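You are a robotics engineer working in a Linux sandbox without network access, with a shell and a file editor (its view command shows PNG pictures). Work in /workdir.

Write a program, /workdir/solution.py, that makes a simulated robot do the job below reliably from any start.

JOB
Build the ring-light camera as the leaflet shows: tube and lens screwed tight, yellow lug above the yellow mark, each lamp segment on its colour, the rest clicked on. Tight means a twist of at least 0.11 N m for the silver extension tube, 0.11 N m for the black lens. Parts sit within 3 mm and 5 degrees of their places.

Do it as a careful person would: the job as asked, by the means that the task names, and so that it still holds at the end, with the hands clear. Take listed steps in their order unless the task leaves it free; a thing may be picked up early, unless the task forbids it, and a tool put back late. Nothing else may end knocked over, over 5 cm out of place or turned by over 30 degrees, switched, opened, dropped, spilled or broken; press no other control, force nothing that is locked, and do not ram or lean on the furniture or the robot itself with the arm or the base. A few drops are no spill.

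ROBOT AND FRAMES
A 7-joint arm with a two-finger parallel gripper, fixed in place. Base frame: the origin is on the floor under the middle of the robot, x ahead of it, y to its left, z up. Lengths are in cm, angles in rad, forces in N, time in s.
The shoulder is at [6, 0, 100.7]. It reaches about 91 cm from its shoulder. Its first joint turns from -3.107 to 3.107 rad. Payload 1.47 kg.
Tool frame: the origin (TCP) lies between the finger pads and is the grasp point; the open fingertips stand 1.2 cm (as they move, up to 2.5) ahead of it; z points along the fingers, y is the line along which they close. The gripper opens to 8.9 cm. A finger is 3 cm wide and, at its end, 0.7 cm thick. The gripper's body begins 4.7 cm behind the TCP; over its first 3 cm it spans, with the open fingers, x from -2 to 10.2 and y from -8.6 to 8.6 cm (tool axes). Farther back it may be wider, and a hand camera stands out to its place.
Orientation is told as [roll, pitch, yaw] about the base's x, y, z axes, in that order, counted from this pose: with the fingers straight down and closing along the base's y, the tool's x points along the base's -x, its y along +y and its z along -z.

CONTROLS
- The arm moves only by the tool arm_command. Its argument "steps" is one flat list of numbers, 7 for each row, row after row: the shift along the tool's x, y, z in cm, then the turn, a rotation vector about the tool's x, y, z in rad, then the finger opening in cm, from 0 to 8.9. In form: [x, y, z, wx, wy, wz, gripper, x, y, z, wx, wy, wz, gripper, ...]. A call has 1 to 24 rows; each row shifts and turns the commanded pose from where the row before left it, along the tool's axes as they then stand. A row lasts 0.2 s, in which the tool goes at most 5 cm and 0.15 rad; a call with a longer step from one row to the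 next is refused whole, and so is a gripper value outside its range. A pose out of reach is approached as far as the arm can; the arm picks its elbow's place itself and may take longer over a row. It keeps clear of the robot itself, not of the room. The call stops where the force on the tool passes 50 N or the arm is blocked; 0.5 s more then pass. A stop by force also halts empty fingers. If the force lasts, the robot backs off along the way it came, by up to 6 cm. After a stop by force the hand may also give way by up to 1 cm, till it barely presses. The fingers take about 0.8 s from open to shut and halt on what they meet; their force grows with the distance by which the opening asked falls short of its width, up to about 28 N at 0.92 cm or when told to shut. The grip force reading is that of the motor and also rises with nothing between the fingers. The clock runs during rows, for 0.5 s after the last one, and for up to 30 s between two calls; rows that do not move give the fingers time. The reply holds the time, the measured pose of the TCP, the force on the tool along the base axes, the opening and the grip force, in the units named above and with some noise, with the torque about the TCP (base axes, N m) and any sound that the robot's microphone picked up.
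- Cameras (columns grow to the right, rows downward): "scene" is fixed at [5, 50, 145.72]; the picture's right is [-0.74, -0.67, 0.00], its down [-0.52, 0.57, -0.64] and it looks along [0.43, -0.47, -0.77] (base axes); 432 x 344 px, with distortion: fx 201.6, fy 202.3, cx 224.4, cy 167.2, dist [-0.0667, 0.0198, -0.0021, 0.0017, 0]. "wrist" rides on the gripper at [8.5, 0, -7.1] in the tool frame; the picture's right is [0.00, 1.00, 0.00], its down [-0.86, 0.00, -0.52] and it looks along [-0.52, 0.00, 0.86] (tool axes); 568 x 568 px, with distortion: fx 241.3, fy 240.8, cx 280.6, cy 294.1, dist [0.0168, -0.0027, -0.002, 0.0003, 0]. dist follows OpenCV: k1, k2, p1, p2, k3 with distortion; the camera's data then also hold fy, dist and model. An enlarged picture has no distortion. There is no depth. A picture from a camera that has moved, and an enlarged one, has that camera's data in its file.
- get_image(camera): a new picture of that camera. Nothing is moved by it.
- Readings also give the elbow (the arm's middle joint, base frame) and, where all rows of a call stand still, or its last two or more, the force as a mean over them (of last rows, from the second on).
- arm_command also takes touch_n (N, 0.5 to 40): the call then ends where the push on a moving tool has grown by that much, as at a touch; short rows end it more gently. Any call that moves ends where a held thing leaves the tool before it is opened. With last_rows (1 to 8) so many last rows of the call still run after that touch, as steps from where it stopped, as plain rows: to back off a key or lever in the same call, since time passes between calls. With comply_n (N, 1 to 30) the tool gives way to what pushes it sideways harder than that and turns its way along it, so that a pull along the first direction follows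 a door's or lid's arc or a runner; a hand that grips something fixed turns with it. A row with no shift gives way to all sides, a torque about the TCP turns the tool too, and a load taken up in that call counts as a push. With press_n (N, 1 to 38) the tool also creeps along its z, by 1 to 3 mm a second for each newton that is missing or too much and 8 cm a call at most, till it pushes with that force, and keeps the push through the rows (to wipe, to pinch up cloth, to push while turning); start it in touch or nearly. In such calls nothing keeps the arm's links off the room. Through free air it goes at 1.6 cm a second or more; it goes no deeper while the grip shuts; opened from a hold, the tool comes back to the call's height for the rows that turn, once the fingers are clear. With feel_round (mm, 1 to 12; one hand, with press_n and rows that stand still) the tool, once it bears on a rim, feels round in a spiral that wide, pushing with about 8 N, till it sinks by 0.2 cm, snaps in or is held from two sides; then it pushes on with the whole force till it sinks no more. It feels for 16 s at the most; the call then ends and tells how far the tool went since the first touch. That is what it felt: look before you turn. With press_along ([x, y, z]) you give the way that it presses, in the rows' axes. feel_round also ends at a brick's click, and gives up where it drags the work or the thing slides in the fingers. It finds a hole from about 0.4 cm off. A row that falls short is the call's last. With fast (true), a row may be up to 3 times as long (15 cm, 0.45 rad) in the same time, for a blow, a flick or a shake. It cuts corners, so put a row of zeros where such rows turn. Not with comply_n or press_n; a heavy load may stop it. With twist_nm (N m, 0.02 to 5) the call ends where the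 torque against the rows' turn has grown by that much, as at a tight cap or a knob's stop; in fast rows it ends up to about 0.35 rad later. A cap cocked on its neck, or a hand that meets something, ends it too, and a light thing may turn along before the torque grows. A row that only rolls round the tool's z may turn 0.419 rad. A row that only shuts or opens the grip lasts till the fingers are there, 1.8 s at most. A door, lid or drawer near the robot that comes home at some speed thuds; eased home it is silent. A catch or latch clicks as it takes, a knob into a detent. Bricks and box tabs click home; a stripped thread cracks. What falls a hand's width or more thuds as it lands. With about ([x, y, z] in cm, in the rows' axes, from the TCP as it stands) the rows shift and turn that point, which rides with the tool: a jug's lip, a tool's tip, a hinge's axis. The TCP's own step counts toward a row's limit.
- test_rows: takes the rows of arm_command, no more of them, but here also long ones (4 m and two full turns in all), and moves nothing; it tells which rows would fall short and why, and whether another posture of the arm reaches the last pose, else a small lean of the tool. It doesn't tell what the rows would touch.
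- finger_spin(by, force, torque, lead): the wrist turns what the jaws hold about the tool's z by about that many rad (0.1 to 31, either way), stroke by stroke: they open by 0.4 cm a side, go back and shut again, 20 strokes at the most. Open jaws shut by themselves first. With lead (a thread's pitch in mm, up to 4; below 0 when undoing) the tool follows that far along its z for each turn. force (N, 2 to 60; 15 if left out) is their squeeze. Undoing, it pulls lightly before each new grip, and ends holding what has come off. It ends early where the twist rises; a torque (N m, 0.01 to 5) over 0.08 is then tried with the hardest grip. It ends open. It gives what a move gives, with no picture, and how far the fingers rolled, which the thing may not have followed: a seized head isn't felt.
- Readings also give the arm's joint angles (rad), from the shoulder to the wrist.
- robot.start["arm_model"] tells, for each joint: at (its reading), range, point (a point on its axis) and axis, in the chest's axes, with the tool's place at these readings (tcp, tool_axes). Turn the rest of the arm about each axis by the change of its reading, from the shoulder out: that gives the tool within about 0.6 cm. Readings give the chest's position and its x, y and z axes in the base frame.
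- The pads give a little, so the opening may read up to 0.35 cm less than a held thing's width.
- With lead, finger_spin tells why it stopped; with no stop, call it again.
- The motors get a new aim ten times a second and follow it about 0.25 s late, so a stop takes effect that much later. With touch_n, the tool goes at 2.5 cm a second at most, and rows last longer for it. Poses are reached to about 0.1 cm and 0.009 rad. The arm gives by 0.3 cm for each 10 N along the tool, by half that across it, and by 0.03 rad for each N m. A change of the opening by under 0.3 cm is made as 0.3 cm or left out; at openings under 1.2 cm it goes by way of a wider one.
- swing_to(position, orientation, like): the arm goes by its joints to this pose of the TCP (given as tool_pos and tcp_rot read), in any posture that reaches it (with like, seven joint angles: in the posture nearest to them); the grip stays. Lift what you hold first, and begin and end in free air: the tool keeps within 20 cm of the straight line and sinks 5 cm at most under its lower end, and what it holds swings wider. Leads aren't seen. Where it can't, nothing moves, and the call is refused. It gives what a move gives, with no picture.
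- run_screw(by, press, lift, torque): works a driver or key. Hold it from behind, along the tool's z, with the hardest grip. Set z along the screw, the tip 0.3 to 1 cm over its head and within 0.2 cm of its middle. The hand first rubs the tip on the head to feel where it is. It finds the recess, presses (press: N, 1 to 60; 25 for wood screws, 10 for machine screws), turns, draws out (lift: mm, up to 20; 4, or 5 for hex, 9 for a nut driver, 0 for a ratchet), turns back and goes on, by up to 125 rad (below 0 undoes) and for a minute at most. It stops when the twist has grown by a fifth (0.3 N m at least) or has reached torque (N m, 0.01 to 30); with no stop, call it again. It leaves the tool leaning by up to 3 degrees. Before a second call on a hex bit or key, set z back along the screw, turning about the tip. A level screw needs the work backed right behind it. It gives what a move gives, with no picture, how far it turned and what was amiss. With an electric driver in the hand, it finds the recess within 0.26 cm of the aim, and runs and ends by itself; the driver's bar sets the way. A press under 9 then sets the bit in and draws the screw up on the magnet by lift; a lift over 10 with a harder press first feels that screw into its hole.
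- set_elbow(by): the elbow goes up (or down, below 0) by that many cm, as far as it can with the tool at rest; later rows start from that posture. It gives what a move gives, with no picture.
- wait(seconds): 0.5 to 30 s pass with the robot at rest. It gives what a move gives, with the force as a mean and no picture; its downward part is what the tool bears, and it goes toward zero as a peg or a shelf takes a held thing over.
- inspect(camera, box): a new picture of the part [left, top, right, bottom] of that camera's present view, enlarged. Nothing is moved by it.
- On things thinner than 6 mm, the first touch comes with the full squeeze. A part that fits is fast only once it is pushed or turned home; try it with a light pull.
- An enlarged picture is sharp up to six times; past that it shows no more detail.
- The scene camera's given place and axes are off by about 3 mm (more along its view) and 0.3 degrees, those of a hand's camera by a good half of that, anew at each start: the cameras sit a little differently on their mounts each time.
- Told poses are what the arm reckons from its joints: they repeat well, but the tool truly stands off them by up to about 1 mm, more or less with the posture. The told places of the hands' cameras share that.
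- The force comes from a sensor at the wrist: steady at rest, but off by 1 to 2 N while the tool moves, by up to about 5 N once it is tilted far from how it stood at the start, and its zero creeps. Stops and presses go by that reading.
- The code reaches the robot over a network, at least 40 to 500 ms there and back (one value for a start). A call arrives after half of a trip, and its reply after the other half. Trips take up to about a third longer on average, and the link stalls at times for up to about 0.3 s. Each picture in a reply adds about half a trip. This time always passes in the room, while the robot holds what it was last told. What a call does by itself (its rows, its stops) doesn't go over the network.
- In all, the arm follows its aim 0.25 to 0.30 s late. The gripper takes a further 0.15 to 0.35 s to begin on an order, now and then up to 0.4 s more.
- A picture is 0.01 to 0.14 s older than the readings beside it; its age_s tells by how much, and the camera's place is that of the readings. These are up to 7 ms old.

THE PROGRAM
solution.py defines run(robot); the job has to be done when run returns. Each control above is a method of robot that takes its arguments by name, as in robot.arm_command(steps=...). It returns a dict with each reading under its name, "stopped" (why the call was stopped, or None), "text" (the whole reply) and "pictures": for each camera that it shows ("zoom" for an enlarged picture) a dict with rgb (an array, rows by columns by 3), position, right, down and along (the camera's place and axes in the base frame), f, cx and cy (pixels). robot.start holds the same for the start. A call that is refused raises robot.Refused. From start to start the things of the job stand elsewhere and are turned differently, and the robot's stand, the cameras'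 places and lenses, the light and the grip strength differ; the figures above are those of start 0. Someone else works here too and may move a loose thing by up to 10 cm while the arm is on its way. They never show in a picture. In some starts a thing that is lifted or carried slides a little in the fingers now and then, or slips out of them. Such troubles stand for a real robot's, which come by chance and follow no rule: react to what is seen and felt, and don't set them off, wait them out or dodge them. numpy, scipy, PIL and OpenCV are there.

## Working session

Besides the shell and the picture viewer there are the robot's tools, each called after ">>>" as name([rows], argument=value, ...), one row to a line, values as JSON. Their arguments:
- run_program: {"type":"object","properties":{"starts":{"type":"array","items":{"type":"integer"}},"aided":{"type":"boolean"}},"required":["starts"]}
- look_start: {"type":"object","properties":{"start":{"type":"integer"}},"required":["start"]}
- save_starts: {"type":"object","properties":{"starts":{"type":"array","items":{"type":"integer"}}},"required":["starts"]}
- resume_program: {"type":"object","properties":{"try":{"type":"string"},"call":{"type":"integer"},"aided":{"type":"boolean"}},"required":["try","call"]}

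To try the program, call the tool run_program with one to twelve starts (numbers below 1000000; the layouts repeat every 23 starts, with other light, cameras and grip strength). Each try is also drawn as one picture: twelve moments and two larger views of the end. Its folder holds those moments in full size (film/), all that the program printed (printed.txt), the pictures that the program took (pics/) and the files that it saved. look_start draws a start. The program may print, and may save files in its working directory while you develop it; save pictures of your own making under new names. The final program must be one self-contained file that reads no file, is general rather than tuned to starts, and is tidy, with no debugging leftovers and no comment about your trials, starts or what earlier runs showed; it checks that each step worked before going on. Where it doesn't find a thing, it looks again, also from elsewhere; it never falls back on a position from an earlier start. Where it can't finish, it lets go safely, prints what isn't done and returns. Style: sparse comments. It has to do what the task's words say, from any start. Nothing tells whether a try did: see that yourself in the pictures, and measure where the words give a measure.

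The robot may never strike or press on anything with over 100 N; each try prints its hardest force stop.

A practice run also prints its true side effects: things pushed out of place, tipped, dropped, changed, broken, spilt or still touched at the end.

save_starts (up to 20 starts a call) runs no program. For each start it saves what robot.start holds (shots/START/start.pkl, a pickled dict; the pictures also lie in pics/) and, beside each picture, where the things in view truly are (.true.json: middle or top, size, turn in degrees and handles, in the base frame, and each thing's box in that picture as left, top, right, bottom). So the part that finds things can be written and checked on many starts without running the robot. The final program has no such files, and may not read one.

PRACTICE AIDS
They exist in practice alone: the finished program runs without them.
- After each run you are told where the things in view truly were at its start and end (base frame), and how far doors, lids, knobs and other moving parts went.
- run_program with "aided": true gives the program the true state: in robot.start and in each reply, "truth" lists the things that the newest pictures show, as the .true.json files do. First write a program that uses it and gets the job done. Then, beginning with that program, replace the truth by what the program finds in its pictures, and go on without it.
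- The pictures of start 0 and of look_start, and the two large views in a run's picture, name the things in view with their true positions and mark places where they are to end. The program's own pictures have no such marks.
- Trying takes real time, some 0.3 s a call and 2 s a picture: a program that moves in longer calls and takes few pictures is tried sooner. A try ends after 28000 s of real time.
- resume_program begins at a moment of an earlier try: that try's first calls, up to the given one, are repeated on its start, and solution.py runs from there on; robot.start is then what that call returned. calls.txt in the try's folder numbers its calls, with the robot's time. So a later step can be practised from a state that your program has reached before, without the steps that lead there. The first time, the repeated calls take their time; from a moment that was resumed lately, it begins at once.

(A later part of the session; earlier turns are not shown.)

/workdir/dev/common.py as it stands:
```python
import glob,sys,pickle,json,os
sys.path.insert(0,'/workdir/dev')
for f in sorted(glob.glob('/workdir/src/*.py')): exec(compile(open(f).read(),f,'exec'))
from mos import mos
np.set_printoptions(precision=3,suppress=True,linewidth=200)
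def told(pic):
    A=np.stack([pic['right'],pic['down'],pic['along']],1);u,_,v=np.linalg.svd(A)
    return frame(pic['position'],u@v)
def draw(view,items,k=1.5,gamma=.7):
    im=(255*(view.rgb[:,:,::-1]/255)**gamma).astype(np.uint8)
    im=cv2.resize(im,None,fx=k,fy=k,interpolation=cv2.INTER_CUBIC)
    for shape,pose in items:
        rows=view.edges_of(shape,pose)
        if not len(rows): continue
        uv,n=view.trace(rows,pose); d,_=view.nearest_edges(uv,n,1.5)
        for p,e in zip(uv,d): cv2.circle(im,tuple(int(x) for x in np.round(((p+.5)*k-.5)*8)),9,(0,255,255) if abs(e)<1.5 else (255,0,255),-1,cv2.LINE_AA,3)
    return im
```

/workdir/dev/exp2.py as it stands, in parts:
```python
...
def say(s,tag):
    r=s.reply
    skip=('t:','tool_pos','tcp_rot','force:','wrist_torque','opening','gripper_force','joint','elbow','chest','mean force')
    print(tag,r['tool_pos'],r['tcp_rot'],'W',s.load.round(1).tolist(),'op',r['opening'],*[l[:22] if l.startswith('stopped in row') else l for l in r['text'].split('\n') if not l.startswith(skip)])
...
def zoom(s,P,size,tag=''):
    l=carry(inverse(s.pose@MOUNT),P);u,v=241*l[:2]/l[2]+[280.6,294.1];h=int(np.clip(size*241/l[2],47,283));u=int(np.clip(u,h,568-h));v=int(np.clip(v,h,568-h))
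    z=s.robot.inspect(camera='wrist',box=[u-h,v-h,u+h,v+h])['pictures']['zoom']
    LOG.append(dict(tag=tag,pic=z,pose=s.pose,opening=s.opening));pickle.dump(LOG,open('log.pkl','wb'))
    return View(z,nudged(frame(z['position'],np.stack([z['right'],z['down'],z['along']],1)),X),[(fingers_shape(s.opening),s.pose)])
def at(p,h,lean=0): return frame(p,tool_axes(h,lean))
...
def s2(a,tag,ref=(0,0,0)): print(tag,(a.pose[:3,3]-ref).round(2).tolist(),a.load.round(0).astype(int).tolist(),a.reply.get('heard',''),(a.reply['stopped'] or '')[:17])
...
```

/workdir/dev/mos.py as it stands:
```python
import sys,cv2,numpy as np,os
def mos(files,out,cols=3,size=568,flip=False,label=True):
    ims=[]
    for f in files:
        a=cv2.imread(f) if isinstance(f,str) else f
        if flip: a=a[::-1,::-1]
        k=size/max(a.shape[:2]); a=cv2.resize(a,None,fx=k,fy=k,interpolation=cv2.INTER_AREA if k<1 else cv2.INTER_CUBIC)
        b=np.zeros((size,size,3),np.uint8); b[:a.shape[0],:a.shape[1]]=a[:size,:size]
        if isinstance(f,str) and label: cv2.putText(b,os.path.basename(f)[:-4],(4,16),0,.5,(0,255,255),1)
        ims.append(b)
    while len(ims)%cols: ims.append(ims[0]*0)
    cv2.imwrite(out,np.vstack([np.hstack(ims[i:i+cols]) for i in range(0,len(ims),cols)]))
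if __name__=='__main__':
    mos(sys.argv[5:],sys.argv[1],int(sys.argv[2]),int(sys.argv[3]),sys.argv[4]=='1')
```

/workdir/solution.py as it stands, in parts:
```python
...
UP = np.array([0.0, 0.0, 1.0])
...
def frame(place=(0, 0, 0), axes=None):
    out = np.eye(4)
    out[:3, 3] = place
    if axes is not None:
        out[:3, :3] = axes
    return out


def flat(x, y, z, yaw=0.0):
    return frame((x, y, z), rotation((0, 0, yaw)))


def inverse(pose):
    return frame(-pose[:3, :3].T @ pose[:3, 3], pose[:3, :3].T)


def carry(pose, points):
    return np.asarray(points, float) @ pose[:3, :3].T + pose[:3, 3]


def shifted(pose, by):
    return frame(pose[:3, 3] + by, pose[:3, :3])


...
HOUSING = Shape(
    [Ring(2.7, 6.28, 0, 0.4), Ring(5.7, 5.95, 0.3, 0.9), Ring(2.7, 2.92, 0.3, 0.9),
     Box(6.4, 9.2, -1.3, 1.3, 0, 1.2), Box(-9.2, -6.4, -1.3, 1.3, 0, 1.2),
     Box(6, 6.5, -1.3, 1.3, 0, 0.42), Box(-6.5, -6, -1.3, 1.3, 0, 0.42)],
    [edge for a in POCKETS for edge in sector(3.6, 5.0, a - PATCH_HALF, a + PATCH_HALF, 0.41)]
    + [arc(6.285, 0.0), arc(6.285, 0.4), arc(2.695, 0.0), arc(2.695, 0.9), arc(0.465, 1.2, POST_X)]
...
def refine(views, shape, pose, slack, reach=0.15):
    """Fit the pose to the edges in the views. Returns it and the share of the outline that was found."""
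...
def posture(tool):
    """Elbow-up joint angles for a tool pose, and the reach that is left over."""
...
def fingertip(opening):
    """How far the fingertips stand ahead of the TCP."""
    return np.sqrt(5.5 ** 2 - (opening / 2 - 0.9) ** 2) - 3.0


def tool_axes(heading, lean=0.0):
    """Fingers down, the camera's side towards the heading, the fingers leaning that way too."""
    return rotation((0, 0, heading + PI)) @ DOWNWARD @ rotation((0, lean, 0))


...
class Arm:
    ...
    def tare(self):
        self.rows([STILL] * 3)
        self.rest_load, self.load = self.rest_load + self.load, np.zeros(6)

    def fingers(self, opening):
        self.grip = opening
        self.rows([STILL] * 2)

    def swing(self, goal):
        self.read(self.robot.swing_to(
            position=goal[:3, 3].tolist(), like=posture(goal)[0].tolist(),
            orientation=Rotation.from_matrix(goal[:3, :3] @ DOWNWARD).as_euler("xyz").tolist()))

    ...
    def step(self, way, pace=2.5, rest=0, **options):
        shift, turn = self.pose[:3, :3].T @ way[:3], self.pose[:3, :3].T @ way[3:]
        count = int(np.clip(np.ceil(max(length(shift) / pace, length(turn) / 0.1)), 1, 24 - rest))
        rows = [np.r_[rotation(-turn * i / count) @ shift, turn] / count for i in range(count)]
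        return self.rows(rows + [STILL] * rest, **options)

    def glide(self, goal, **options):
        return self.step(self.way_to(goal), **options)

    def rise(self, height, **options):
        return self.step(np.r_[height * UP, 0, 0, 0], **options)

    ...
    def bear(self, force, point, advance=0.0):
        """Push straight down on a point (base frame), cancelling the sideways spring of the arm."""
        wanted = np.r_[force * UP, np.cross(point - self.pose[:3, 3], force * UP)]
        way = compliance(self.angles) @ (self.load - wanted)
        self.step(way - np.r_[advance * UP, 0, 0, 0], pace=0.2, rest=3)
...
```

View /tmp/m.png

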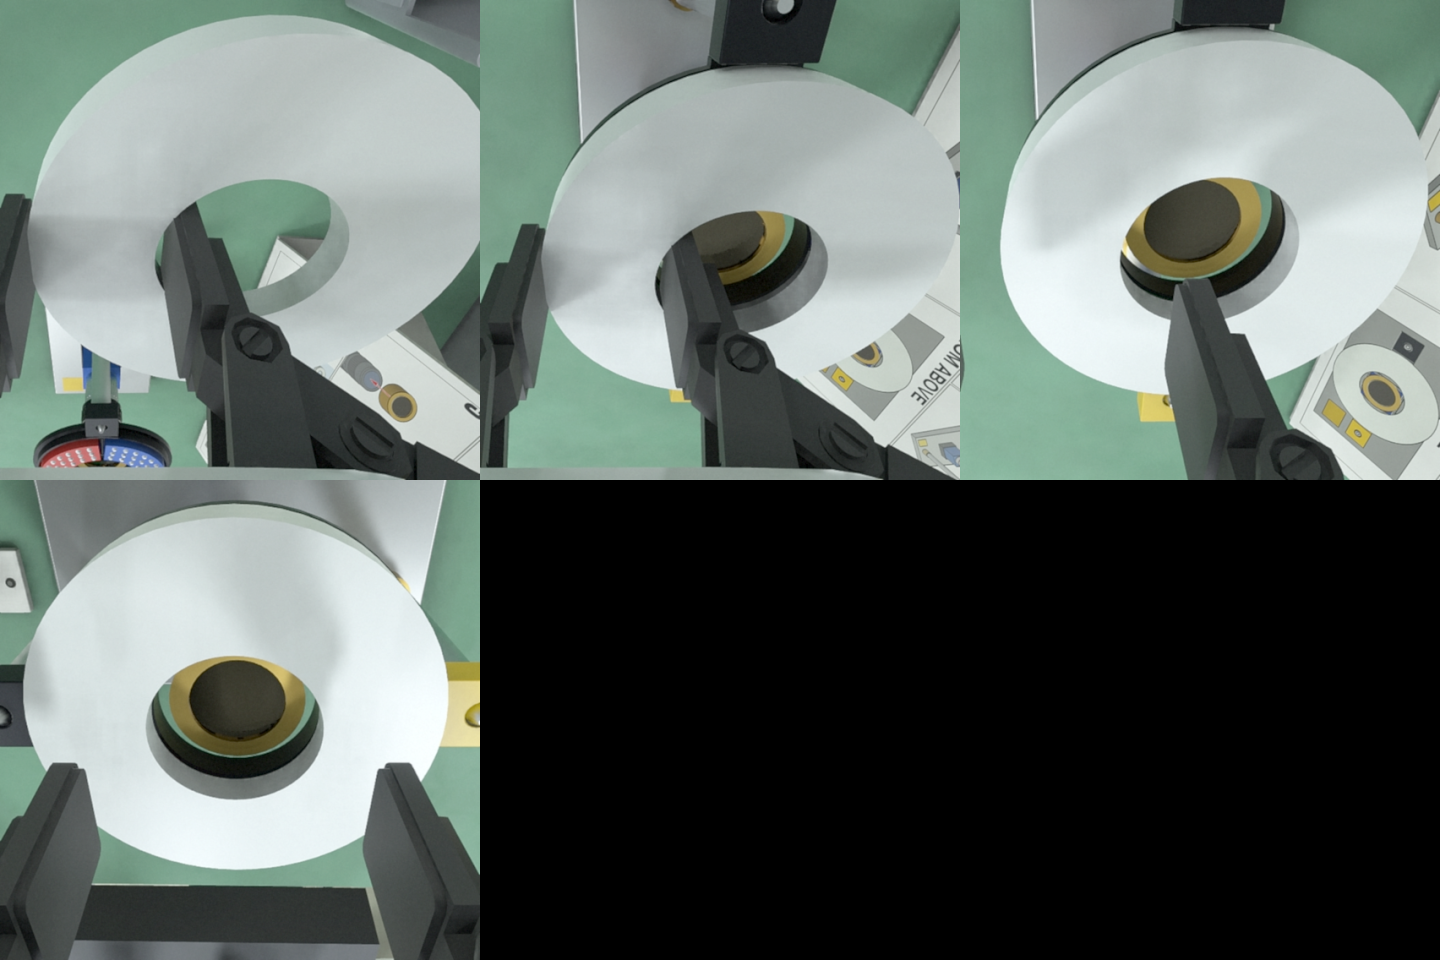

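>>> resume_program(try="runs/018_start21", call=542)

```text
start 21: the program ran to its end; ended at 878 s after 28 calls; force stops 0; side effects: none; picture: runs/019_start21/film.png
truly, at the start (base frame, cm): camera base middle [52.6, 0.7, 75.4], turned -89.0 degrees; ring housing middle [54.8, -27.1, 74.6], turned -84.0 degrees; white lamp segment middle [30.9, -1.8, 74.5], turned 97.0 degrees; blue lamp segment middle [49.4, -43.3, 74.5], turned -5.0 degrees; red lamp segment middle [37.5, -16.2, 74.5], turned 53.0 degrees; green lamp segment middle [41.4, -34.2, 74.5], turned -145.0 degrees; blue camera middle [62.2, 18.7, 76.2], turned -77.0 degrees; silver extension tube middle [39.4, 0.2, 75.2], turned 121.0 degrees; black lens middle [35.9, 13.2, 76.3], turned 105.0 degrees; brass-rimmed filter middle [35.1, 44.4, 74.6], turned 172.0 degrees; pillar middle [52.6, 20.5, 80.9], turned -90.0 degrees; pillar middle [52.6, 15.5, 80.9], turned -90.0 degrees; white diffuser ring middle [56.7, 35.1, 74.8], turned -128.0 degrees; leaflet middle [77.9, -5.6, 87.3], turned -94.0 degrees
truly, at the end (base frame, cm): camera base middle [52.6, 0.7, 75.4], turned -89.0 degrees; ring housing middle [52.5, 0.7, 87.2], turned -90.0 degrees; blue camera middle [52.6, 0.7, 78.0], turned -90.0 degrees; silver extension tube middle [52.6, 0.7, 81.0], turned 114.0 degrees; black lens middle [52.6, 0.7, 84.1], turned -41.0 degrees; brass-rimmed filter middle [52.6, 0.7, 86.4], turned 81.0 degrees; pillar middle [52.5, 8.5, 81.9], turned -91.0 degrees; pillar middle [52.6, -7.1, 81.9], turned 90.0 degrees; white diffuser ring middle [52.5, 0.7, 87.8], turned -130.0 degrees; leaflet middle [77.9, -5.6, 87.3], turned -94.0 degrees
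top [0.02, 0.0, 0.16] [0, 0, 1, 4, 1, 0]  stopped in row 6:
top8 [0.0, 0.01, 0.13] [0, -1, 6, 7, 8, 0]  
top14 [0.04, -0.04, 0.11] [0, 0, 11, 3, -8, 1]  
top20 [0.01, -0.04, 0.07] [1, 0, 19, 3, 0, 1]  
top24 [-0.01, -0.03, -0.04] [1, -1, 21, -9, 0, 1] snap 
top28 [-0.02, 0.0, -0.03] [1, 0, 26, 3, 1, 0]  
top32 [-0.01, -0.05, -0.07] [0, 0, 31, 2, 3, 1]  
top36 [0.01, -0.06, -0.12] [1, 0, 34, -1, -6, 1]  
top40 [0.01, -0.09, -0.16] [0, 0, 39, 8, 1, 2]  
 check [ 0.041 -0.016  0.011] [-0.     0.002  1.   ] 0.98
grip [-0.0, -0.04, 0.06] [0, 1, 0, 1, 3, 1]  
pull-2 [0.04, -0.03, 0.08] [-1, 0, -2, 0, 18, 6]  
pull-3 [0.02, -0.02, 0.08] [0, 0, -3, 0, 15, 2]  
pull-3 [0.02, -0.03, 0.11] [0, 0, -3, 3, 12, -1]  
['snap']
```

```bash
cd /workdir && cat > dev/e10.py <<'EOF'
def run(robot):
    a=Arm(robot)
    T=at([70.5,33.4,74+1.75+2.3+.3],D(44),D(15))
    T=at(np.array([70.5,33.4,74+2.15])-2.2*T[:3,2],D(44),D(15))
    a.swing(shifted(T,(-6,-3,14)));a.grip=6.2;a.glide(shifted(T,3*UP));a.glide(T,pace=.6,touch_n=5);a.tare();a.fingers(0);s2(a,'grip',T[:3,3])
    d=-np.array([np.cos(D(44)),np.sin(D(44)),0,0,0,0])
    for i in range(7):
        a.step(d*1.0,pace=.3,rest=2);s2(a,'drag',T[:3,3])
    a.bear(0,a.pose[:3,3]);s2(a,'relax',T[:3,3]);a.fingers(6.2);a.rise(4)
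    a.glide(at([66,16,90],D(10),D(30)))
    H=flat(85.5,14.9,74,D(-47));h=D(10)
    tip=np.array([85.5,14.9,74.15+1.5*np.sin(D(32))])+4.26*np.array([-np.sin(h),np.cos(h),0])+1.0*np.array([np.cos(h),np.sin(h),0])
    T=at(tip-fingertip(3.6)*tool_axes(h,D(32))[:,2],h,D(32));print(posture(T))
    a.grip=5.0;a.glide(shifted(T,3*UP));a.tare();zoom(a,H[:3,3],9);a.glide(T,pace=.4,touch_n=4);s2(a,'down',T[:3,3]);a.fingers(0);say(a,'shut')
    hold=inverse(a.pose)@H;a.rise(4);a.glide(shifted(T,(-12,-2,7)));a.tare();print(a.rest_load)
    v=zoom(a,(a.pose@hold)[:3,3],10);p,q=refine([v],HOUSING,a.pose@hold,np.array([.3,.3,.3,.1,.1,.1]),.4);print(p[:3,3]-(a.pose@hold)[:3,3],p[:3,2],q)
    a.glide(shifted(T,3*UP));a.glide(T,pace=.4,touch_n=4);a.fingers(5);a.rise(3);a.glide(at([66,16,90],D(10),D(30)))
EOF
cat src/[a-e]_*.py dev/exp2.py dev/e10.py | sed 's/^X=np.array.*/X=np.zeros(6)/' > solution.py
```

```text
(no output)
```

>>> run_program(starts=[7], aided=true)

```text
start 7: the program ran to its end; ended at 59 s after 30 calls; force stops 0; side effects: none; picture: runs/020_start7/film.png
truly, at the start (base frame, cm): camera base middle [70.5, 33.4, 75.4], turned -46.0 degrees; ring housing middle [85.5, 14.9, 74.6], turned -47.0 degrees; white lamp segment middle [53.2, 26.7, 74.5], turned 84.0 degrees; blue lamp segment middle [71.9, 12.1, 74.5], turned 73.0 degrees; red lamp segment middle [76.7, -2.0, 74.5], turned -57.0 degrees; green lamp segment middle [63.3, 8.5, 74.5], turned 93.0 degrees; blue camera middle [58.7, 19.6, 76.2], turned -177.0 degrees; silver extension tube middle [37.3, 31.6, 75.2], turned -93.0 degrees; black lens middle [29.6, 43.2, 76.3], turned 149.0 degrees; brass-rimmed filter middle [28.5, 62.3, 74.6], turned -35.0 degrees;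 pillar middle [54.5, 48.2, 80.9], turned -45.0 degrees; pillar middle [58.0, 44.6, 80.9], turned -45.0 degrees; white diffuser ring middle [47.1, 39.0, 74.8], turned -42.0 degrees
truly, at the end (base frame, cm): camera base middle [66.6, 29.8, 75.4], turned -46.0 degrees; ring housing middle [85.5, 14.8, 74.6], turned -46.0 degrees; white lamp segment middle [53.2, 26.7, 74.5], turned 84.0 degrees; blue lamp segment middle [71.9, 12.1, 74.5], turned 73.0 degrees; red lamp segment middle [76.7, -2.0, 74.5], turned -57.0 degrees; green lamp segment middle [63.3, 8.5, 74.5], turned 93.0 degrees; blue camera middle [58.7, 19.6, 76.2], turned -177.0 degrees; silver extension tube middle [37.3, 31.6, 75.2], turned -93.0 degrees; black lens middle [29.6, 43.2, 76.3], turned 149.0 degrees; brass-rimmed filter middle [28.5, 62.3, 74.6], turned -35.0 degrees; pillar middle [54.5, 48.2, 80.9], turned -45.0 degrees; pillar middle [58.0, 44.6, 80.9], turned -45.0 degrees; white diffuser ring middle [47.1, 39.0, 74.8], turned -42.0 degrees; leaflet middle [87.2, 48.6, 87.3], turned -36.0 degrees
grip [0.05, 0.04, 0.01] [-1, 1, 0, 12, 7, 16]  
drag [-0.3, -0.21, 0.02] [12, 11, 0, -2, -4, 5]  
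drag [-1.04, -0.87, 0.06] [11, 11, 0, -10, -23, -16]  
drag [-1.73, -1.54, 0.1] [12, 12, 0, 29, 0, 16]  
drag [-2.45, -2.2, 0.15] [11, 11, 0, 13, -48, -13]  
drag [-3.17, -2.88, 0.15] [11, 12, 0, 22, 2, 8]  
drag [-3.9, -3.55, 0.21] [11, 12, 0, 18, -24, -6]  
drag [-4.56, -4.2, 0.26] [12, 12, -6, 36, -5, 7]  
relax [-4.56, -4.22, 0.27] [2, 1, 0, 6, -11, 29]  
(array([ 0.241,  1.158,  0.   ,  1.037, -0.093,  0.391,  0.137]), np.float64(3.243450304491148))
down [-0.03, 0.02, 0.04] [0, 0, 0, 0, 0, 1]  
shut [84.44, 19.09, 77.08] [0.0, 0.562, -2.969] W [-0.2, 0.3, 0.4, 7.0, -7.0, 14.0] op 3.52
[-0.01  0.12 -1.43 -1.    5.   -1.  ]
[-0.029 -0.159 -0.002] [0.004 0.    1.   ] 0.8315301391035549
```

```bash
cd /workdir && df -h . | tail -1; ls runs/020_start7/pics; cat runs/020_start7/pics/0*_zoom.json | head -60; python3 - <<'EOF'
import pickle,cv2,glob,numpy as np
L=pickle.load(open('runs/020_start7/log.pkl','rb'))
f=sorted(glob.glob('runs/020_start7/pics/*zoom.png'))
print(np.abs(cv2.imread(f[0])[:,:,::-1].astype(int)-L[0]['pic']['rgb']).max(),{k:v for k,v in L[0]['pic'].items() if k!='rgb'})
EOF
cat dev/dims.py
```

```text
/dev/vda        252G  1.6G   80G   2% /
000_scene.json
000_scene.png
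000_wrist.json
000_wrist.png
025_zoom.json
025_zoom.png
032_zoom.json
032_zoom.png
{"position": [87.99, 19.59, 90.44], "right": [0.172, -0.9851, 0.0029], "down": [-0.985, -0.172, -0.0102], "along": [0.0106, -0.001, -0.9999], "f": 524.6, "cx": 154.5, "cy": 175.7, "age_s": 0.026}{"position": [75.87, 17.62, 94.55], "right": [0.1717, -0.9851, -0.0026], "down": [-0.985, -0.1717, -0.0175], "along": [0.0167, 0.0056, -0.9999], "f": 387.5, "cx": 164.2, "cy": 189.9, "age_s": 0.035}0 {'position': array([87.99, 19.59, 90.44]), 'right': array([ 0.172 , -0.9851,  0.0029]), 'down': array([-0.985 , -0.172 , -0.0102]), 'along': array([ 0.0106, -0.001 , -0.9999]), 'f': 524.6, 'cx': 154.5, 'cy': 175.7, 'age_s': 0.026}
from common import *
from scipy.optimize import least_squares
L=pickle.load(open('runs/006_start21/log.pkl','rb'))
D=np.radians
def cat(l): return np.vstack(l)
def radial(r0,r1,a,z,x=0,flip=False):
    p,q=(x+r0*np.cos(a),r0*np.sin(a),z),(x+r1*np.cos(a),r1*np.sin(a),z)
    return line(q,p) if flip else line(p,q)
Q=[D(45+90*i) for i in range(4)]
SX=-3.9
M={
'base':(flat(52.6,.7,74,D(-89.4)),[Box(-10,10,-6,6,0,1.6),Ring(.4,1,1.6,2.8,7.8),Ring(.4,1,1.6,2.8,-7.8),Box(-2.3,2.3,-2.3,2.3,1.6,2.75)],
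  dict(plate=cat(rectangle(-10,10,-6,6,1.6)),**{f'mark{i}':e for i,e in enumerate(rectangle(6.4,9.4,-5.1,-2.5,1.62))},sock=cat(rectangle(-2.3,2.3,-2.3,2.3,2.75)),sockin=cat(rectangle(-2.1,2.1,-2.1,2.1,2.75)),sockfoot=cat(rectangle(-2.3,2.3,-2.3,2.3,1.6)),bush=cat([arc(1,2.8,7.8),arc(1,2.8,-7.8)]),hole=cat([arc(.5,2.8,7.8),arc(.5,2.8,-7.8)]))),
'housing':(flat(54.8,-27.1,74,D(-84)),[Ring(2.7,6.3,0,.5),Ring(5.7,5.9,0,.85),Ring(2.7,2.9,0,.85),Box(6.4,9.2,-1.3,1.3,0,1.2),Box(-9.2,-6.4,-1.3,1.3,0,1.2)],
  dict(pin=cat([arc(3.7,.52,0,a-D(25),a+D(25)) for a in Q]),pout=cat([arc(5.1,.52,0,a-D(25),a+D(25)) for a in Q]),pend=cat([radial(3.7,5.1,a+s*D(25),.52,0,s>0) for a in Q for s in(-1,1)]),
  out0=arc(6.3,0),out1=arc(6.3,.5),in0=arc(2.7,0),in1=arc(2.7,.85),wall_o=arc(5.95,.85),wall_i=arc(5.72,.85),iwall=arc(2.95,.85),lug=cat(rectangle(6.4,9.2,-1.3,1.3,1.2)+rectangle(-9.2,-6.4,-1.3,1.3,1.2)),hole=arc(.46,1.2,7.8))),
'red':(flat(37.5,-16.2,74,D(53)),[Ring(3.1,5.5,0,.8,SX,D(41.5))],dict(i=arc(3.1,.8,SX,-D(41.5),D(41.5)),o=arc(5.5,.8,SX,-D(41.5),D(41.5)),e=cat([radial(3.1,5.5,s*D(41.5),.8,SX,s>0) for s in(-1,1)]),o0=arc(5.5,0,SX,-D(41.5),D(41.5)),i0=arc(3.1,0,SX,-D(41.5),D(41.5)))),
'tube':(flat(39.4,.2,74),[Ring(1.25,1.6,.6,2.4)],dict(o=arc(1.6,2.4),i=arc(1.33,2.4),i2=arc(1.25,2.32),low=arc(1.6,.6))),
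'lens':(flat(35.9,13.2,74),[Ring(0,1.88,.6,4.4)],dict(glass=arc(1.4,4.6),o=arc(1.88,4.45),low=arc(1.9,.6),white=arc(1.92,2.))),
'filter':(flat(35.1,44.4,74),[Ring(0,2.3,0,1.2)],dict(o=arc(2.3,1.2),i=arc(1.65,1.2),low=arc(2.3,0))),
'diffuser':(flat(56.7,35.1,74),[Ring(2.7,6.3,0,1.7)],dict(o=arc(6.3,1.7),i=arc(2.7,1.7),low=arc(6.3,0),ilow=arc(2.7,.7))),
'camera':(flat(62.2,18.7,74,D(-77)),[Box(-2,2,-2,2,0,3.6),Ring(0,1.6,3.6,4.4)],dict(top=cat(rectangle(-2,2,-2,2,3.6)),low=cat(rectangle(-2,2,-2,2,0)),o=arc(1.6,4.4),i=arc(1.33,4.4))),
'pillars':(flat(52.6,20.5,74.7),[Ring(0,.8,1.2,11.2),Ring(0,.4,11.2,12.2)],dict(sh=arc(.8,11.2),tip=arc(.18,12.4))),
}
if len(sys.argv)>2: exec(sys.argv[2])
X=np.zeros(6)
def solve(names,free_x):
    global X
    st={n:dict(pose=M[n][0],ed={k:v.copy() for k,v in M[n][2].items()},off={k:np.zeros(2) for k in M[n][2]},dv=np.zeros((4,3)),views=[(View(l['pic'],told(l['pic'])),told(l['pic'])) for l in L if l['tag']==n]) for n in names}
    for it,reach in enumerate([14,12,10,8,6,5,4,4,3,3,2,2,1.5,1.5]):
        rowsJ=[];res=[];W=[];col=6;idx={};tags=[]
        for n in names: idx[n]=col;col+=3+12+2*len(st[n]['ed'])
        prior=np.zeros(col);cur=np.zeros(col);prior[:6]=np.array([1/.3]*3+[1/.005]*3) if free_x else 1e6;cur[:6]=X if free_x else 0
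        for n in names:
            s=st[n];c=idx[n];prior[c:c+3]=1;prior[c+3:c+15]=1/.002;cur[c+3:c+15]=s['dv'].ravel()
            for vi,(v,T) in enumerate(s['views']):
                T=shifted(T,s['dv'][vi]);v.pose=nudged(T,X)
                for ki,(k,e) in enumerate(s['ed'].items()):
                    prior[c+15+2*ki:c+17+2*ki]=1e4 if it<3 else 10;cur[c+15+2*ki:c+17+2*ki]=s['off'][k]
                    vis=v.sees(carry(s['pose'],e[:,:3]),[(Shape(M[n][1]),s['pose'])])
                    e=e[vis].copy()
                    if not len(e):continue
                    hn=np.cross(e[:,3:],UP);e[:,:3]+=s['off'][k][0]*hn+s['off'][k][1]*UP
                    uv,nn=v.trace(e,s['pose']);d,g=v.nearest_edges(uv,nn,reach);ok=~np.isnan(d)
                    J=np.zeros((len(e),col));P=carry(s['pose'],e[:,:3]);h=1e-4
                    f=lambda P:((v.project(P)-uv)*nn).sum(1)/h
                    for i in range(6):
                        v.pose=nudged(T,X+h*np.eye(6)[i]);J[:,i]=f(P)
                    v.pose=nudged(T,X)
                    for j,i in enumerate((0,1,5)):J[:,c+j]=f(carry(nudged(s['pose'],h*np.eye(6)[i]),e[:,:3]))
                    for i in range(3):J[:,c+3+3*vi+i]=f(P-h*np.eye(3)[i])
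                    J[:,c+15+2*ki]=f(carry(s['pose'],e[:,:3]+h*hn));J[:,c+16+2*ki]=f(P+h*UP)
                    rowsJ.append(J[ok]);res.append(d[ok]);W.append((g/(g+5)/(1+(2*d/reach)**2))[ok]);tags+=[(n,k)]*ok.sum()
        J=np.vstack(rowsJ);r=np.concatenate(res);w=np.concatenate(W)
        dx=np.linalg.solve(J.T@(J*w[:,None])+np.diag(prior**2),J.T@(w*r)-prior**2*cur)
        X=X+dx[:6]
        for n in names:
            s=st[n];c=idx[n];s['pose']=nudged(s['pose'],np.array([dx[c],dx[c+1],0,0,0,dx[c+2]]));s['dv']+=dx[c+3:c+15].reshape(4,3)
            for ki,k in enumerate(s['ed']):s['off'][k]+=dx[c+15+2*ki:c+17+2*ki]
    print('X',X[:3],X[3:]*1000)
    for n in names:
        s=st[n];print(n,s['pose'][:3,3],np.degrees(yaw_of(s['pose'])).round(2),'dv',np.abs(s['dv']).max().round(3))
        print('   ',end='')
        for k in s['ed']:
            m=np.array([t==(n,k) for t in tags]);print(k,s['off'][k],f"in{(abs(r[m])<1).sum()}/{m.sum()};",end=' ')
        print()
        s['im']=[]
        for v,_ in s['views']:
            E=[]
            for k,e in s['ed'].items():
                e=e.copy();e[:,:3]+=s['off'][k][0]*np.cross(e[:,3:],UP)+s['off'][k][1]*UP;E.append(e)
            s['im'].append(draw(v,[(Shape(M[n][1],E),s['pose'])]))
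    return st
st=solve(['base','housing','filter'],True)
for n in('red','tube','lens','diffuser','camera','pillars'): st.update(solve([n],False))
mos([st[n]['im'][int(sys.argv[1])] for n in st],'dev/a.png',3,600)
```

```bash
cd /workdir && cat > dev/e11.py <<'EOF'
import pickle,time
MOUNT=frame((8.5,0,-7.07),np.array([[0,1,0],[-0.856,0,-0.517],[-0.517,0,0.856]]).T)
LOG=[];D=np.radians
def at(p,h,lean=0): return frame(p,tool_axes(h,lean))
def shot(s,tag,P=None,size=0):
    s.tare();box=[0,0,568,568]
    if P is not None:
        l=carry(inverse(s.pose@MOUNT),P);u,v=241*l[:2]/l[2]+[280.6,294.1];h=int(np.clip(size*241/l[2],47,283));u=int(np.clip(u,h,568-h));v=int(np.clip(v,h,568-h));box=[u-h,v-h,u+h,v+h]
    r=s.robot.inspect(camera='wrist',box=box)
    LOG.append(dict(tag=tag,pic=r['pictures']['zoom'],pose=s.pose,opening=s.opening,truth=r.get('truth')))
    return r.get('truth') or []
def run(robot):
    t0=time.time()
    a=Arm(robot);a.rise(107-a.pose[2,3]);things={}
    views=[(az,49,25) for az in(-32,3,38,73)]+[(az,38,0) for az in(65,20,-25)]
    for az,r,lean in views:
        a.swing(at([6+r*np.cos(D(az)),r*np.sin(D(az)),106.5],D(az),D(lean)))
        if a.reply['stopped']:print(a.reply['stopped'])
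        tr=shot(a,'survey')
        for t in tr:
            p=np.array(t.get('middle',t.get('top')));things[t['name'],tuple(p.round())]=t
    LOG[0]['things']=list(things.values())
    order=sorted(things.values(),key=lambda t:np.arctan2(t['middle'][1],t['middle'][0]-6))
    for t in order:
        if t['name']=='leaflet' or 'bin' in t['name']:continue
        p=np.array(t['middle'],float);az=np.arctan2(p[1],p[0]-6)
        if t['name']=='pillar':p[2]=83
        for lean in(15,25,35,45):
            T=at((0,0,0),az,D(lean));ray=T[:3,:3]@[-np.sin(D(12)),0,np.cos(D(12))]
            T[:3,3]=p+ray/ray[2]*(102-p[2])-(T@MOUNT)[:3,3]
            if posture(T)[1]>5:break
        a.swing(T)
        if a.reply['stopped']:print(a.reply['stopped'])
        shot(a,t['name'],p,{'camera base':13,'ring housing':11,'white diffuser ring':8.5}.get(t['name'],6))
    p=np.array([t for t in order if t['name']=='camera base'][0]['middle']);az=np.arctan2(p[1],p[0]-6);r=min(np.hypot(p[0]-6,p[1]),65)
    P=np.array([6+r*np.cos(az),r*np.sin(az),88.]);a.swing(at(P+6*UP,az+2.3));a.rise(-6)
    for k in range(4):
        a.glide(at(P,az+2.3-k*4.6/3));shot(a,'calib',p,12.5)
    pickle.dump(LOG,open('log.pkl','wb'));print(len(things),round(time.time()-t0))
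EOF
cat src/[a-e]_*.py dev/e11.py > solution.py; head -c 700 shots/21/pics/000_scene.true.json
```

```text
{"time_s": 0.0, "things": [{"name": "camera base", "centre": [52.6, 0.7, 75.4], "size": [20.0, 12.0, 2.8], "yaw": -89.0, "tilt": 0, "foot_top_z": [74.0, 76.8], "box": [159, 133, 206, 168]}, {"name": "ring housing", "centre": [54.8, -27.1, 74.6], "size": [18.4, 12.6, 1.2], "yaw": -84.0, "tilt": 0, "foot_top_z": [74.0, 75.2], "box": [195, 109, 221, 130]}, {"name": "white lamp segment", "centre": [30.9, -1.8, 74.5], "size": [3.2, 7.3, 1.0], "yaw": 97.0, "tilt": 0, "foot_top_z": [74.0, 75.0], "box": [224, 156, 243, 164]}, {"name": "blue lamp segment", "centre": [49.4, -43.3, 74.5], "size": [3.2, 7.3, 1.0], "yaw": -5.0, "tilt": 0, "foot_top_z": [74.0, 75.0], "box": [227, 104, 235, 111]}, {"name":
```

>>> run_program(starts=[23], aided=true)

```text
start 23: the program crashed; ended at 6 s after 4 calls; force stops 0; side effects: none; picture: runs/021_start23/film.png
truly, at the start (base frame, cm): camera base middle [56.8, 19.3, 75.4], turned -35.0 degrees; ring housing middle [80.1, 7.4, 74.6], turned -48.0 degrees; white lamp segment middle [46.9, 10.8, 74.5], turned -107.0 degrees; blue lamp segment middle [63.9, -4.2, 74.5], turned -7.0 degrees; red lamp segment middle [80.0, -11.5, 74.5], turned -140.0 degrees; green lamp segment middle [73.9, -2.3, 74.5], turned 41.0 degrees; blue camera middle [29.5, 33.2, 76.2], turned 69.0 degrees; silver extension tube middle [24.4, 50.7, 75.2], turned 24.0 degrees; black lens middle [37.8, 29.9, 76.3], turned 2.0 degrees; brass-rimmed filter middle [31.6, 25.7, 74.6], turned -41.0 degrees; pillar middle [43.9, 37.6, 80.9], turned -45.0 degrees; pillar middle [47.4, 34.0, 80.9], turned -45.0 degrees; white diffuser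 ring middle [52.4, 52.9, 74.8], turned 88.0 degrees
truly, at the end (base frame, cm): camera base middle [56.8, 19.3, 75.4], turned -35.0 degrees; ring housing middle [80.1, 7.4, 74.6], turned -48.0 degrees; white lamp segment middle [46.9, 10.8, 74.5], turned -107.0 degrees; blue lamp segment middle [63.9, -4.2, 74.5], turned -7.0 degrees; red lamp segment middle [80.0, -11.5, 74.5], turned -140.0 degrees; green lamp segment middle [73.9, -2.3, 74.5], turned 41.0 degrees; blue camera middle [29.5, 33.2, 76.2], turned 69.0 degrees; silver extension tube middle [24.4, 50.7, 75.2], turned 24.0 degrees; black lens middle [37.8, 29.9, 76.3], turned 2.0 degrees; brass-rimmed filter middle [31.6, 25.7, 74.6], turned -41.0 degrees; pillar middle [43.9, 37.6, 80.9], turned -45.0 degrees; pillar middle [47.4, 34.0, 80.9], turned -45.0 degrees; white diffuser ring middle [52.4, 52.9, 74.8], turned 88.0 degrees
AttributeError: 'NoneType' object has no attribute 'rint'

The above exception was the direct cause of the following exception:

Traceback (most recent call last):
  File "solution.py", line 453, in run
    p=np.array(t.get('middle',t.get('top')));things[t['name'],tuple(p.round())]=t
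                                                                    ~~~~~~~^^
TypeError: loop of ufunc does not support argument 0 of type NoneType which has no callable rint method
```

```bash
cd /workdir && sed -i "s/t.get('middle',t.get('top'))/t['centre']/; s/t\['middle'\]/t['centre']/g; s/\[0\]\['middle'\]/[0]['centre']/" dev/e11.py && cat src/[a-e]_*.py dev/e11.py > solution.py
```

```text
(no output)
```

>>> run_program(starts=[23,24,25], aided=true)

```text
start 23: the program ran to its end; ended at 96 s after 75 calls; force stops 0; side effects: none; picture: runs/022_start23/film.png
truly, at the start (base frame, cm): camera base middle [56.8, 19.3, 75.4], turned -35.0 degrees; ring housing middle [80.1, 7.4, 74.6], turned -48.0 degrees; white lamp segment middle [46.9, 10.8, 74.5], turned -107.0 degrees; blue lamp segment middle [63.9, -4.2, 74.5], turned -7.0 degrees; red lamp segment middle [80.0, -11.5, 74.5], turned -140.0 degrees; green lamp segment middle [73.9, -2.3, 74.5], turned 41.0 degrees; blue camera middle [29.5, 33.2, 76.2], turned 69.0 degrees; silver extension tube middle [24.4, 50.7, 75.2], turned 24.0 degrees; black lens middle [37.8, 29.9, 76.3], turned 2.0 degrees; brass-rimmed filter middle [31.6, 25.7, 74.6], turned -41.0 degrees; pillar middle [43.9, 37.6, 80.9], turned -45.0 degrees; pillar middle [47.4, 34.0, 80.9], turned -45.0 degrees; white diffuser ring middle [52.4, 52.9, 74.8], turned 88.0 degrees
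truly, at the end (base frame, cm): camera base middle [56.8, 19.3, 75.4], turned -35.0 degrees; ring housing middle [80.1, 7.4, 74.6], turned -48.0 degrees; white lamp segment middle [46.9, 10.8, 74.5], turned -107.0 degrees; blue lamp segment middle [63.9, -4.2, 74.5], turned -7.0 degrees; red lamp segment middle [80.0, -11.5, 74.5], turned -140.0 degrees; green lamp segment middle [73.9, -2.3, 74.5], turned 41.0 degrees; blue camera middle [29.5, 33.2, 76.2], turned 69.0 degrees; silver extension tube middle [24.4, 50.7, 75.2], turned 24.0 degrees; black lens middle [37.8, 29.9, 76.3], turned 2.0 degrees; brass-rimmed filter middle [31.6, 25.7, 74.6], turned -41.0 degrees; pillar middle [43.9, 37.6, 80.9], turned -45.0 degrees; pillar middle [47.4, 34.0, 80.9], turned -45.0 degrees; white diffuser ring middle [52.4, 52.9, 74.8], turned 88.0 degrees; leaflet middle [80.9, 35.7, 87.3], turned -47.0 degrees
14 133

start 24: the program ran to its end; ended at 87 s after 75 calls; force stops 0; side effects: none; picture: runs/022_start24/film.png
truly, at the start (base frame, cm): camera base middle [26.2, 32.1, 75.4], turned -148.0 degrees; ring housing middle [83.7, 7.0, 74.6], turned 163.0 degrees; white lamp segment middle [52.9, -5.4, 74.5], turned 147.0 degrees; blue lamp segment middle [46.1, 17.9, 74.5], turned -134.0 degrees; red lamp segment middle [43.2, 9.3, 74.5], turned -137.0 degrees; green lamp segment middle [62.7, 0.7, 74.5], turned 56.0 degrees; blue camera middle [56.5, 20.8, 76.2], turned -88.0 degrees; silver extension tube middle [50.0, 11.2, 75.2], turned 97.0 degrees; black lens middle [17.2, 42.2, 76.3], turned -41.0 degrees; brass-rimmed filter middle [37.1, 17.1, 74.6], turned -154.0 degrees; pillar middle [43.9, 37.6, 80.9], turned -45.0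 degrees; pillar middle [47.4, 34.0, 80.9], turned -45.0 degrees; white diffuser ring middle [34.9, 55.3, 74.8], turned -49.0 degrees; leaflet middle [67.6, 44.2, 87.3], turned -39.0 degrees
truly, at the end (base frame, cm): camera base middle [26.2, 32.1, 75.4], turned -148.0 degrees; ring housing middle [83.7, 7.0, 74.6], turned 163.0 degrees; white lamp segment middle [52.9, -5.4, 74.5], turned 147.0 degrees; blue lamp segment middle [46.1, 17.9, 74.5], turned -134.0 degrees; red lamp segment middle [43.2, 9.3, 74.5], turned -137.0 degrees; green lamp segment middle [62.7, 0.7, 74.5], turned 56.0 degrees; blue camera middle [56.5, 20.8, 76.2], turned -88.0 degrees; silver extension tube middle [50.0, 11.2, 75.2], turned 97.0 degrees; black lens middle [17.2, 42.2, 76.3], turned -41.0 degrees; brass-rimmed filter middle [37.1, 17.1, 74.6], turned -154.0 degrees; pillar middle [43.9, 37.6, 80.9], turned -45.0 degrees; pillar middle [47.4, 34.0, 80.9], turned -45.0 degrees; white diffuser ring middle [34.9, 55.3, 74.8], turned -49.0 degrees; leaflet middle [67.6, 44.2, 87.3], turned -39.0 degrees
14 128

start 25: the program ran to its end; ended at 88 s after 75 calls; force stops 0; side effects: none; picture: runs/022_start25/film.png
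truly, at the start (base frame, cm): camera base middle [57.1, 35.8, 75.4], turned 38.0 degrees; ring housing middle [80.8, 14.5, 74.6], turned -43.0 degrees; white lamp segment middle [44.7, 23.0, 74.5], turned 37.0 degrees; blue lamp segment middle [58.8, 12.2, 74.5], turned 71.0 degrees; red lamp segment middle [70.0, 30.8, 74.5], turned 175.0 degrees; green lamp segment middle [69.3, 3.0, 74.5], turned 153.0 degrees; blue camera middle [20.8, 52.8, 76.2], turned 78.0 degrees; silver extension tube middle [39.0, 37.7, 75.2], turned 1.0 degrees; black lens middle [27.0, 74.1, 76.3], turned 23.0 degrees; brass-rimmed filter middle [54.6, 53.5, 74.6], turned 111.0 degrees; pillar middle [43.9, 51.7, 80.9], turned -45.0 degrees; pillar middle [47.4, 48.2, 80.9], turned -45.0 degrees; white diffuser ring middle [34.0, 59.9, 74.8], turned -24.0 degrees
truly, at the end (base frame, cm): camera base middle [57.1, 35.8, 75.4], turned 38.0 degrees; ring housing middle [80.8, 14.5, 74.6], turned -43.0 degrees; white lamp segment middle [44.7, 23.0, 74.5], turned 37.0 degrees; blue lamp segment middle [58.8, 12.2, 74.5], turned 71.0 degrees; red lamp segment middle [70.0, 30.8, 74.5], turned 175.0 degrees; green lamp segment middle [69.3, 3.0, 74.5], turned 153.0 degrees; blue camera middle [20.8, 52.8, 76.2], turned 78.0 degrees; silver extension tube middle [39.0, 37.7, 75.2], turned 1.0 degrees; black lens middle [27.0, 74.1, 76.3], turned 23.0 degrees; brass-rimmed filter middle [54.6, 53.5, 74.6], turned 111.0 degrees; pillar middle [43.9, 51.7, 80.9], turned -45.0 degrees; pillar middle [47.4, 48.2, 80.9], turned -45.0 degrees; white diffuser ring middle [34.0, 59.9, 74.8], turned -24.0 degrees; leaflet middle [76.7, 54.7, 87.3], turned -51.0 degrees
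13 125
```

```bash
cd /workdir && python3 - <<'EOF'
import sys,pickle
sys.path.insert(0,'dev')
from mos import mos
L=pickle.load(open('runs/022_start25/log.pkl','rb'))
print([l['tag'] for l in L])
import numpy as np
mos([l['pic']['rgb'][:,:,::-1] for l in L[:6]],'/tmp/m.png',3,540)
EOF
```

```text
['survey', 'survey', 'survey', 'survey', 'survey', 'survey', 'survey', 'green lamp segment', 'ring housing', 'blue lamp segment', 'red lamp segment', 'white lamp segment', 'camera base', 'brass-rimmed filter', 'silver extension tube', 'pillar', 'pillar', 'white diffuser ring', 'black lens', 'blue camera', 'calib', 'calib', 'calib', 'calib']
```

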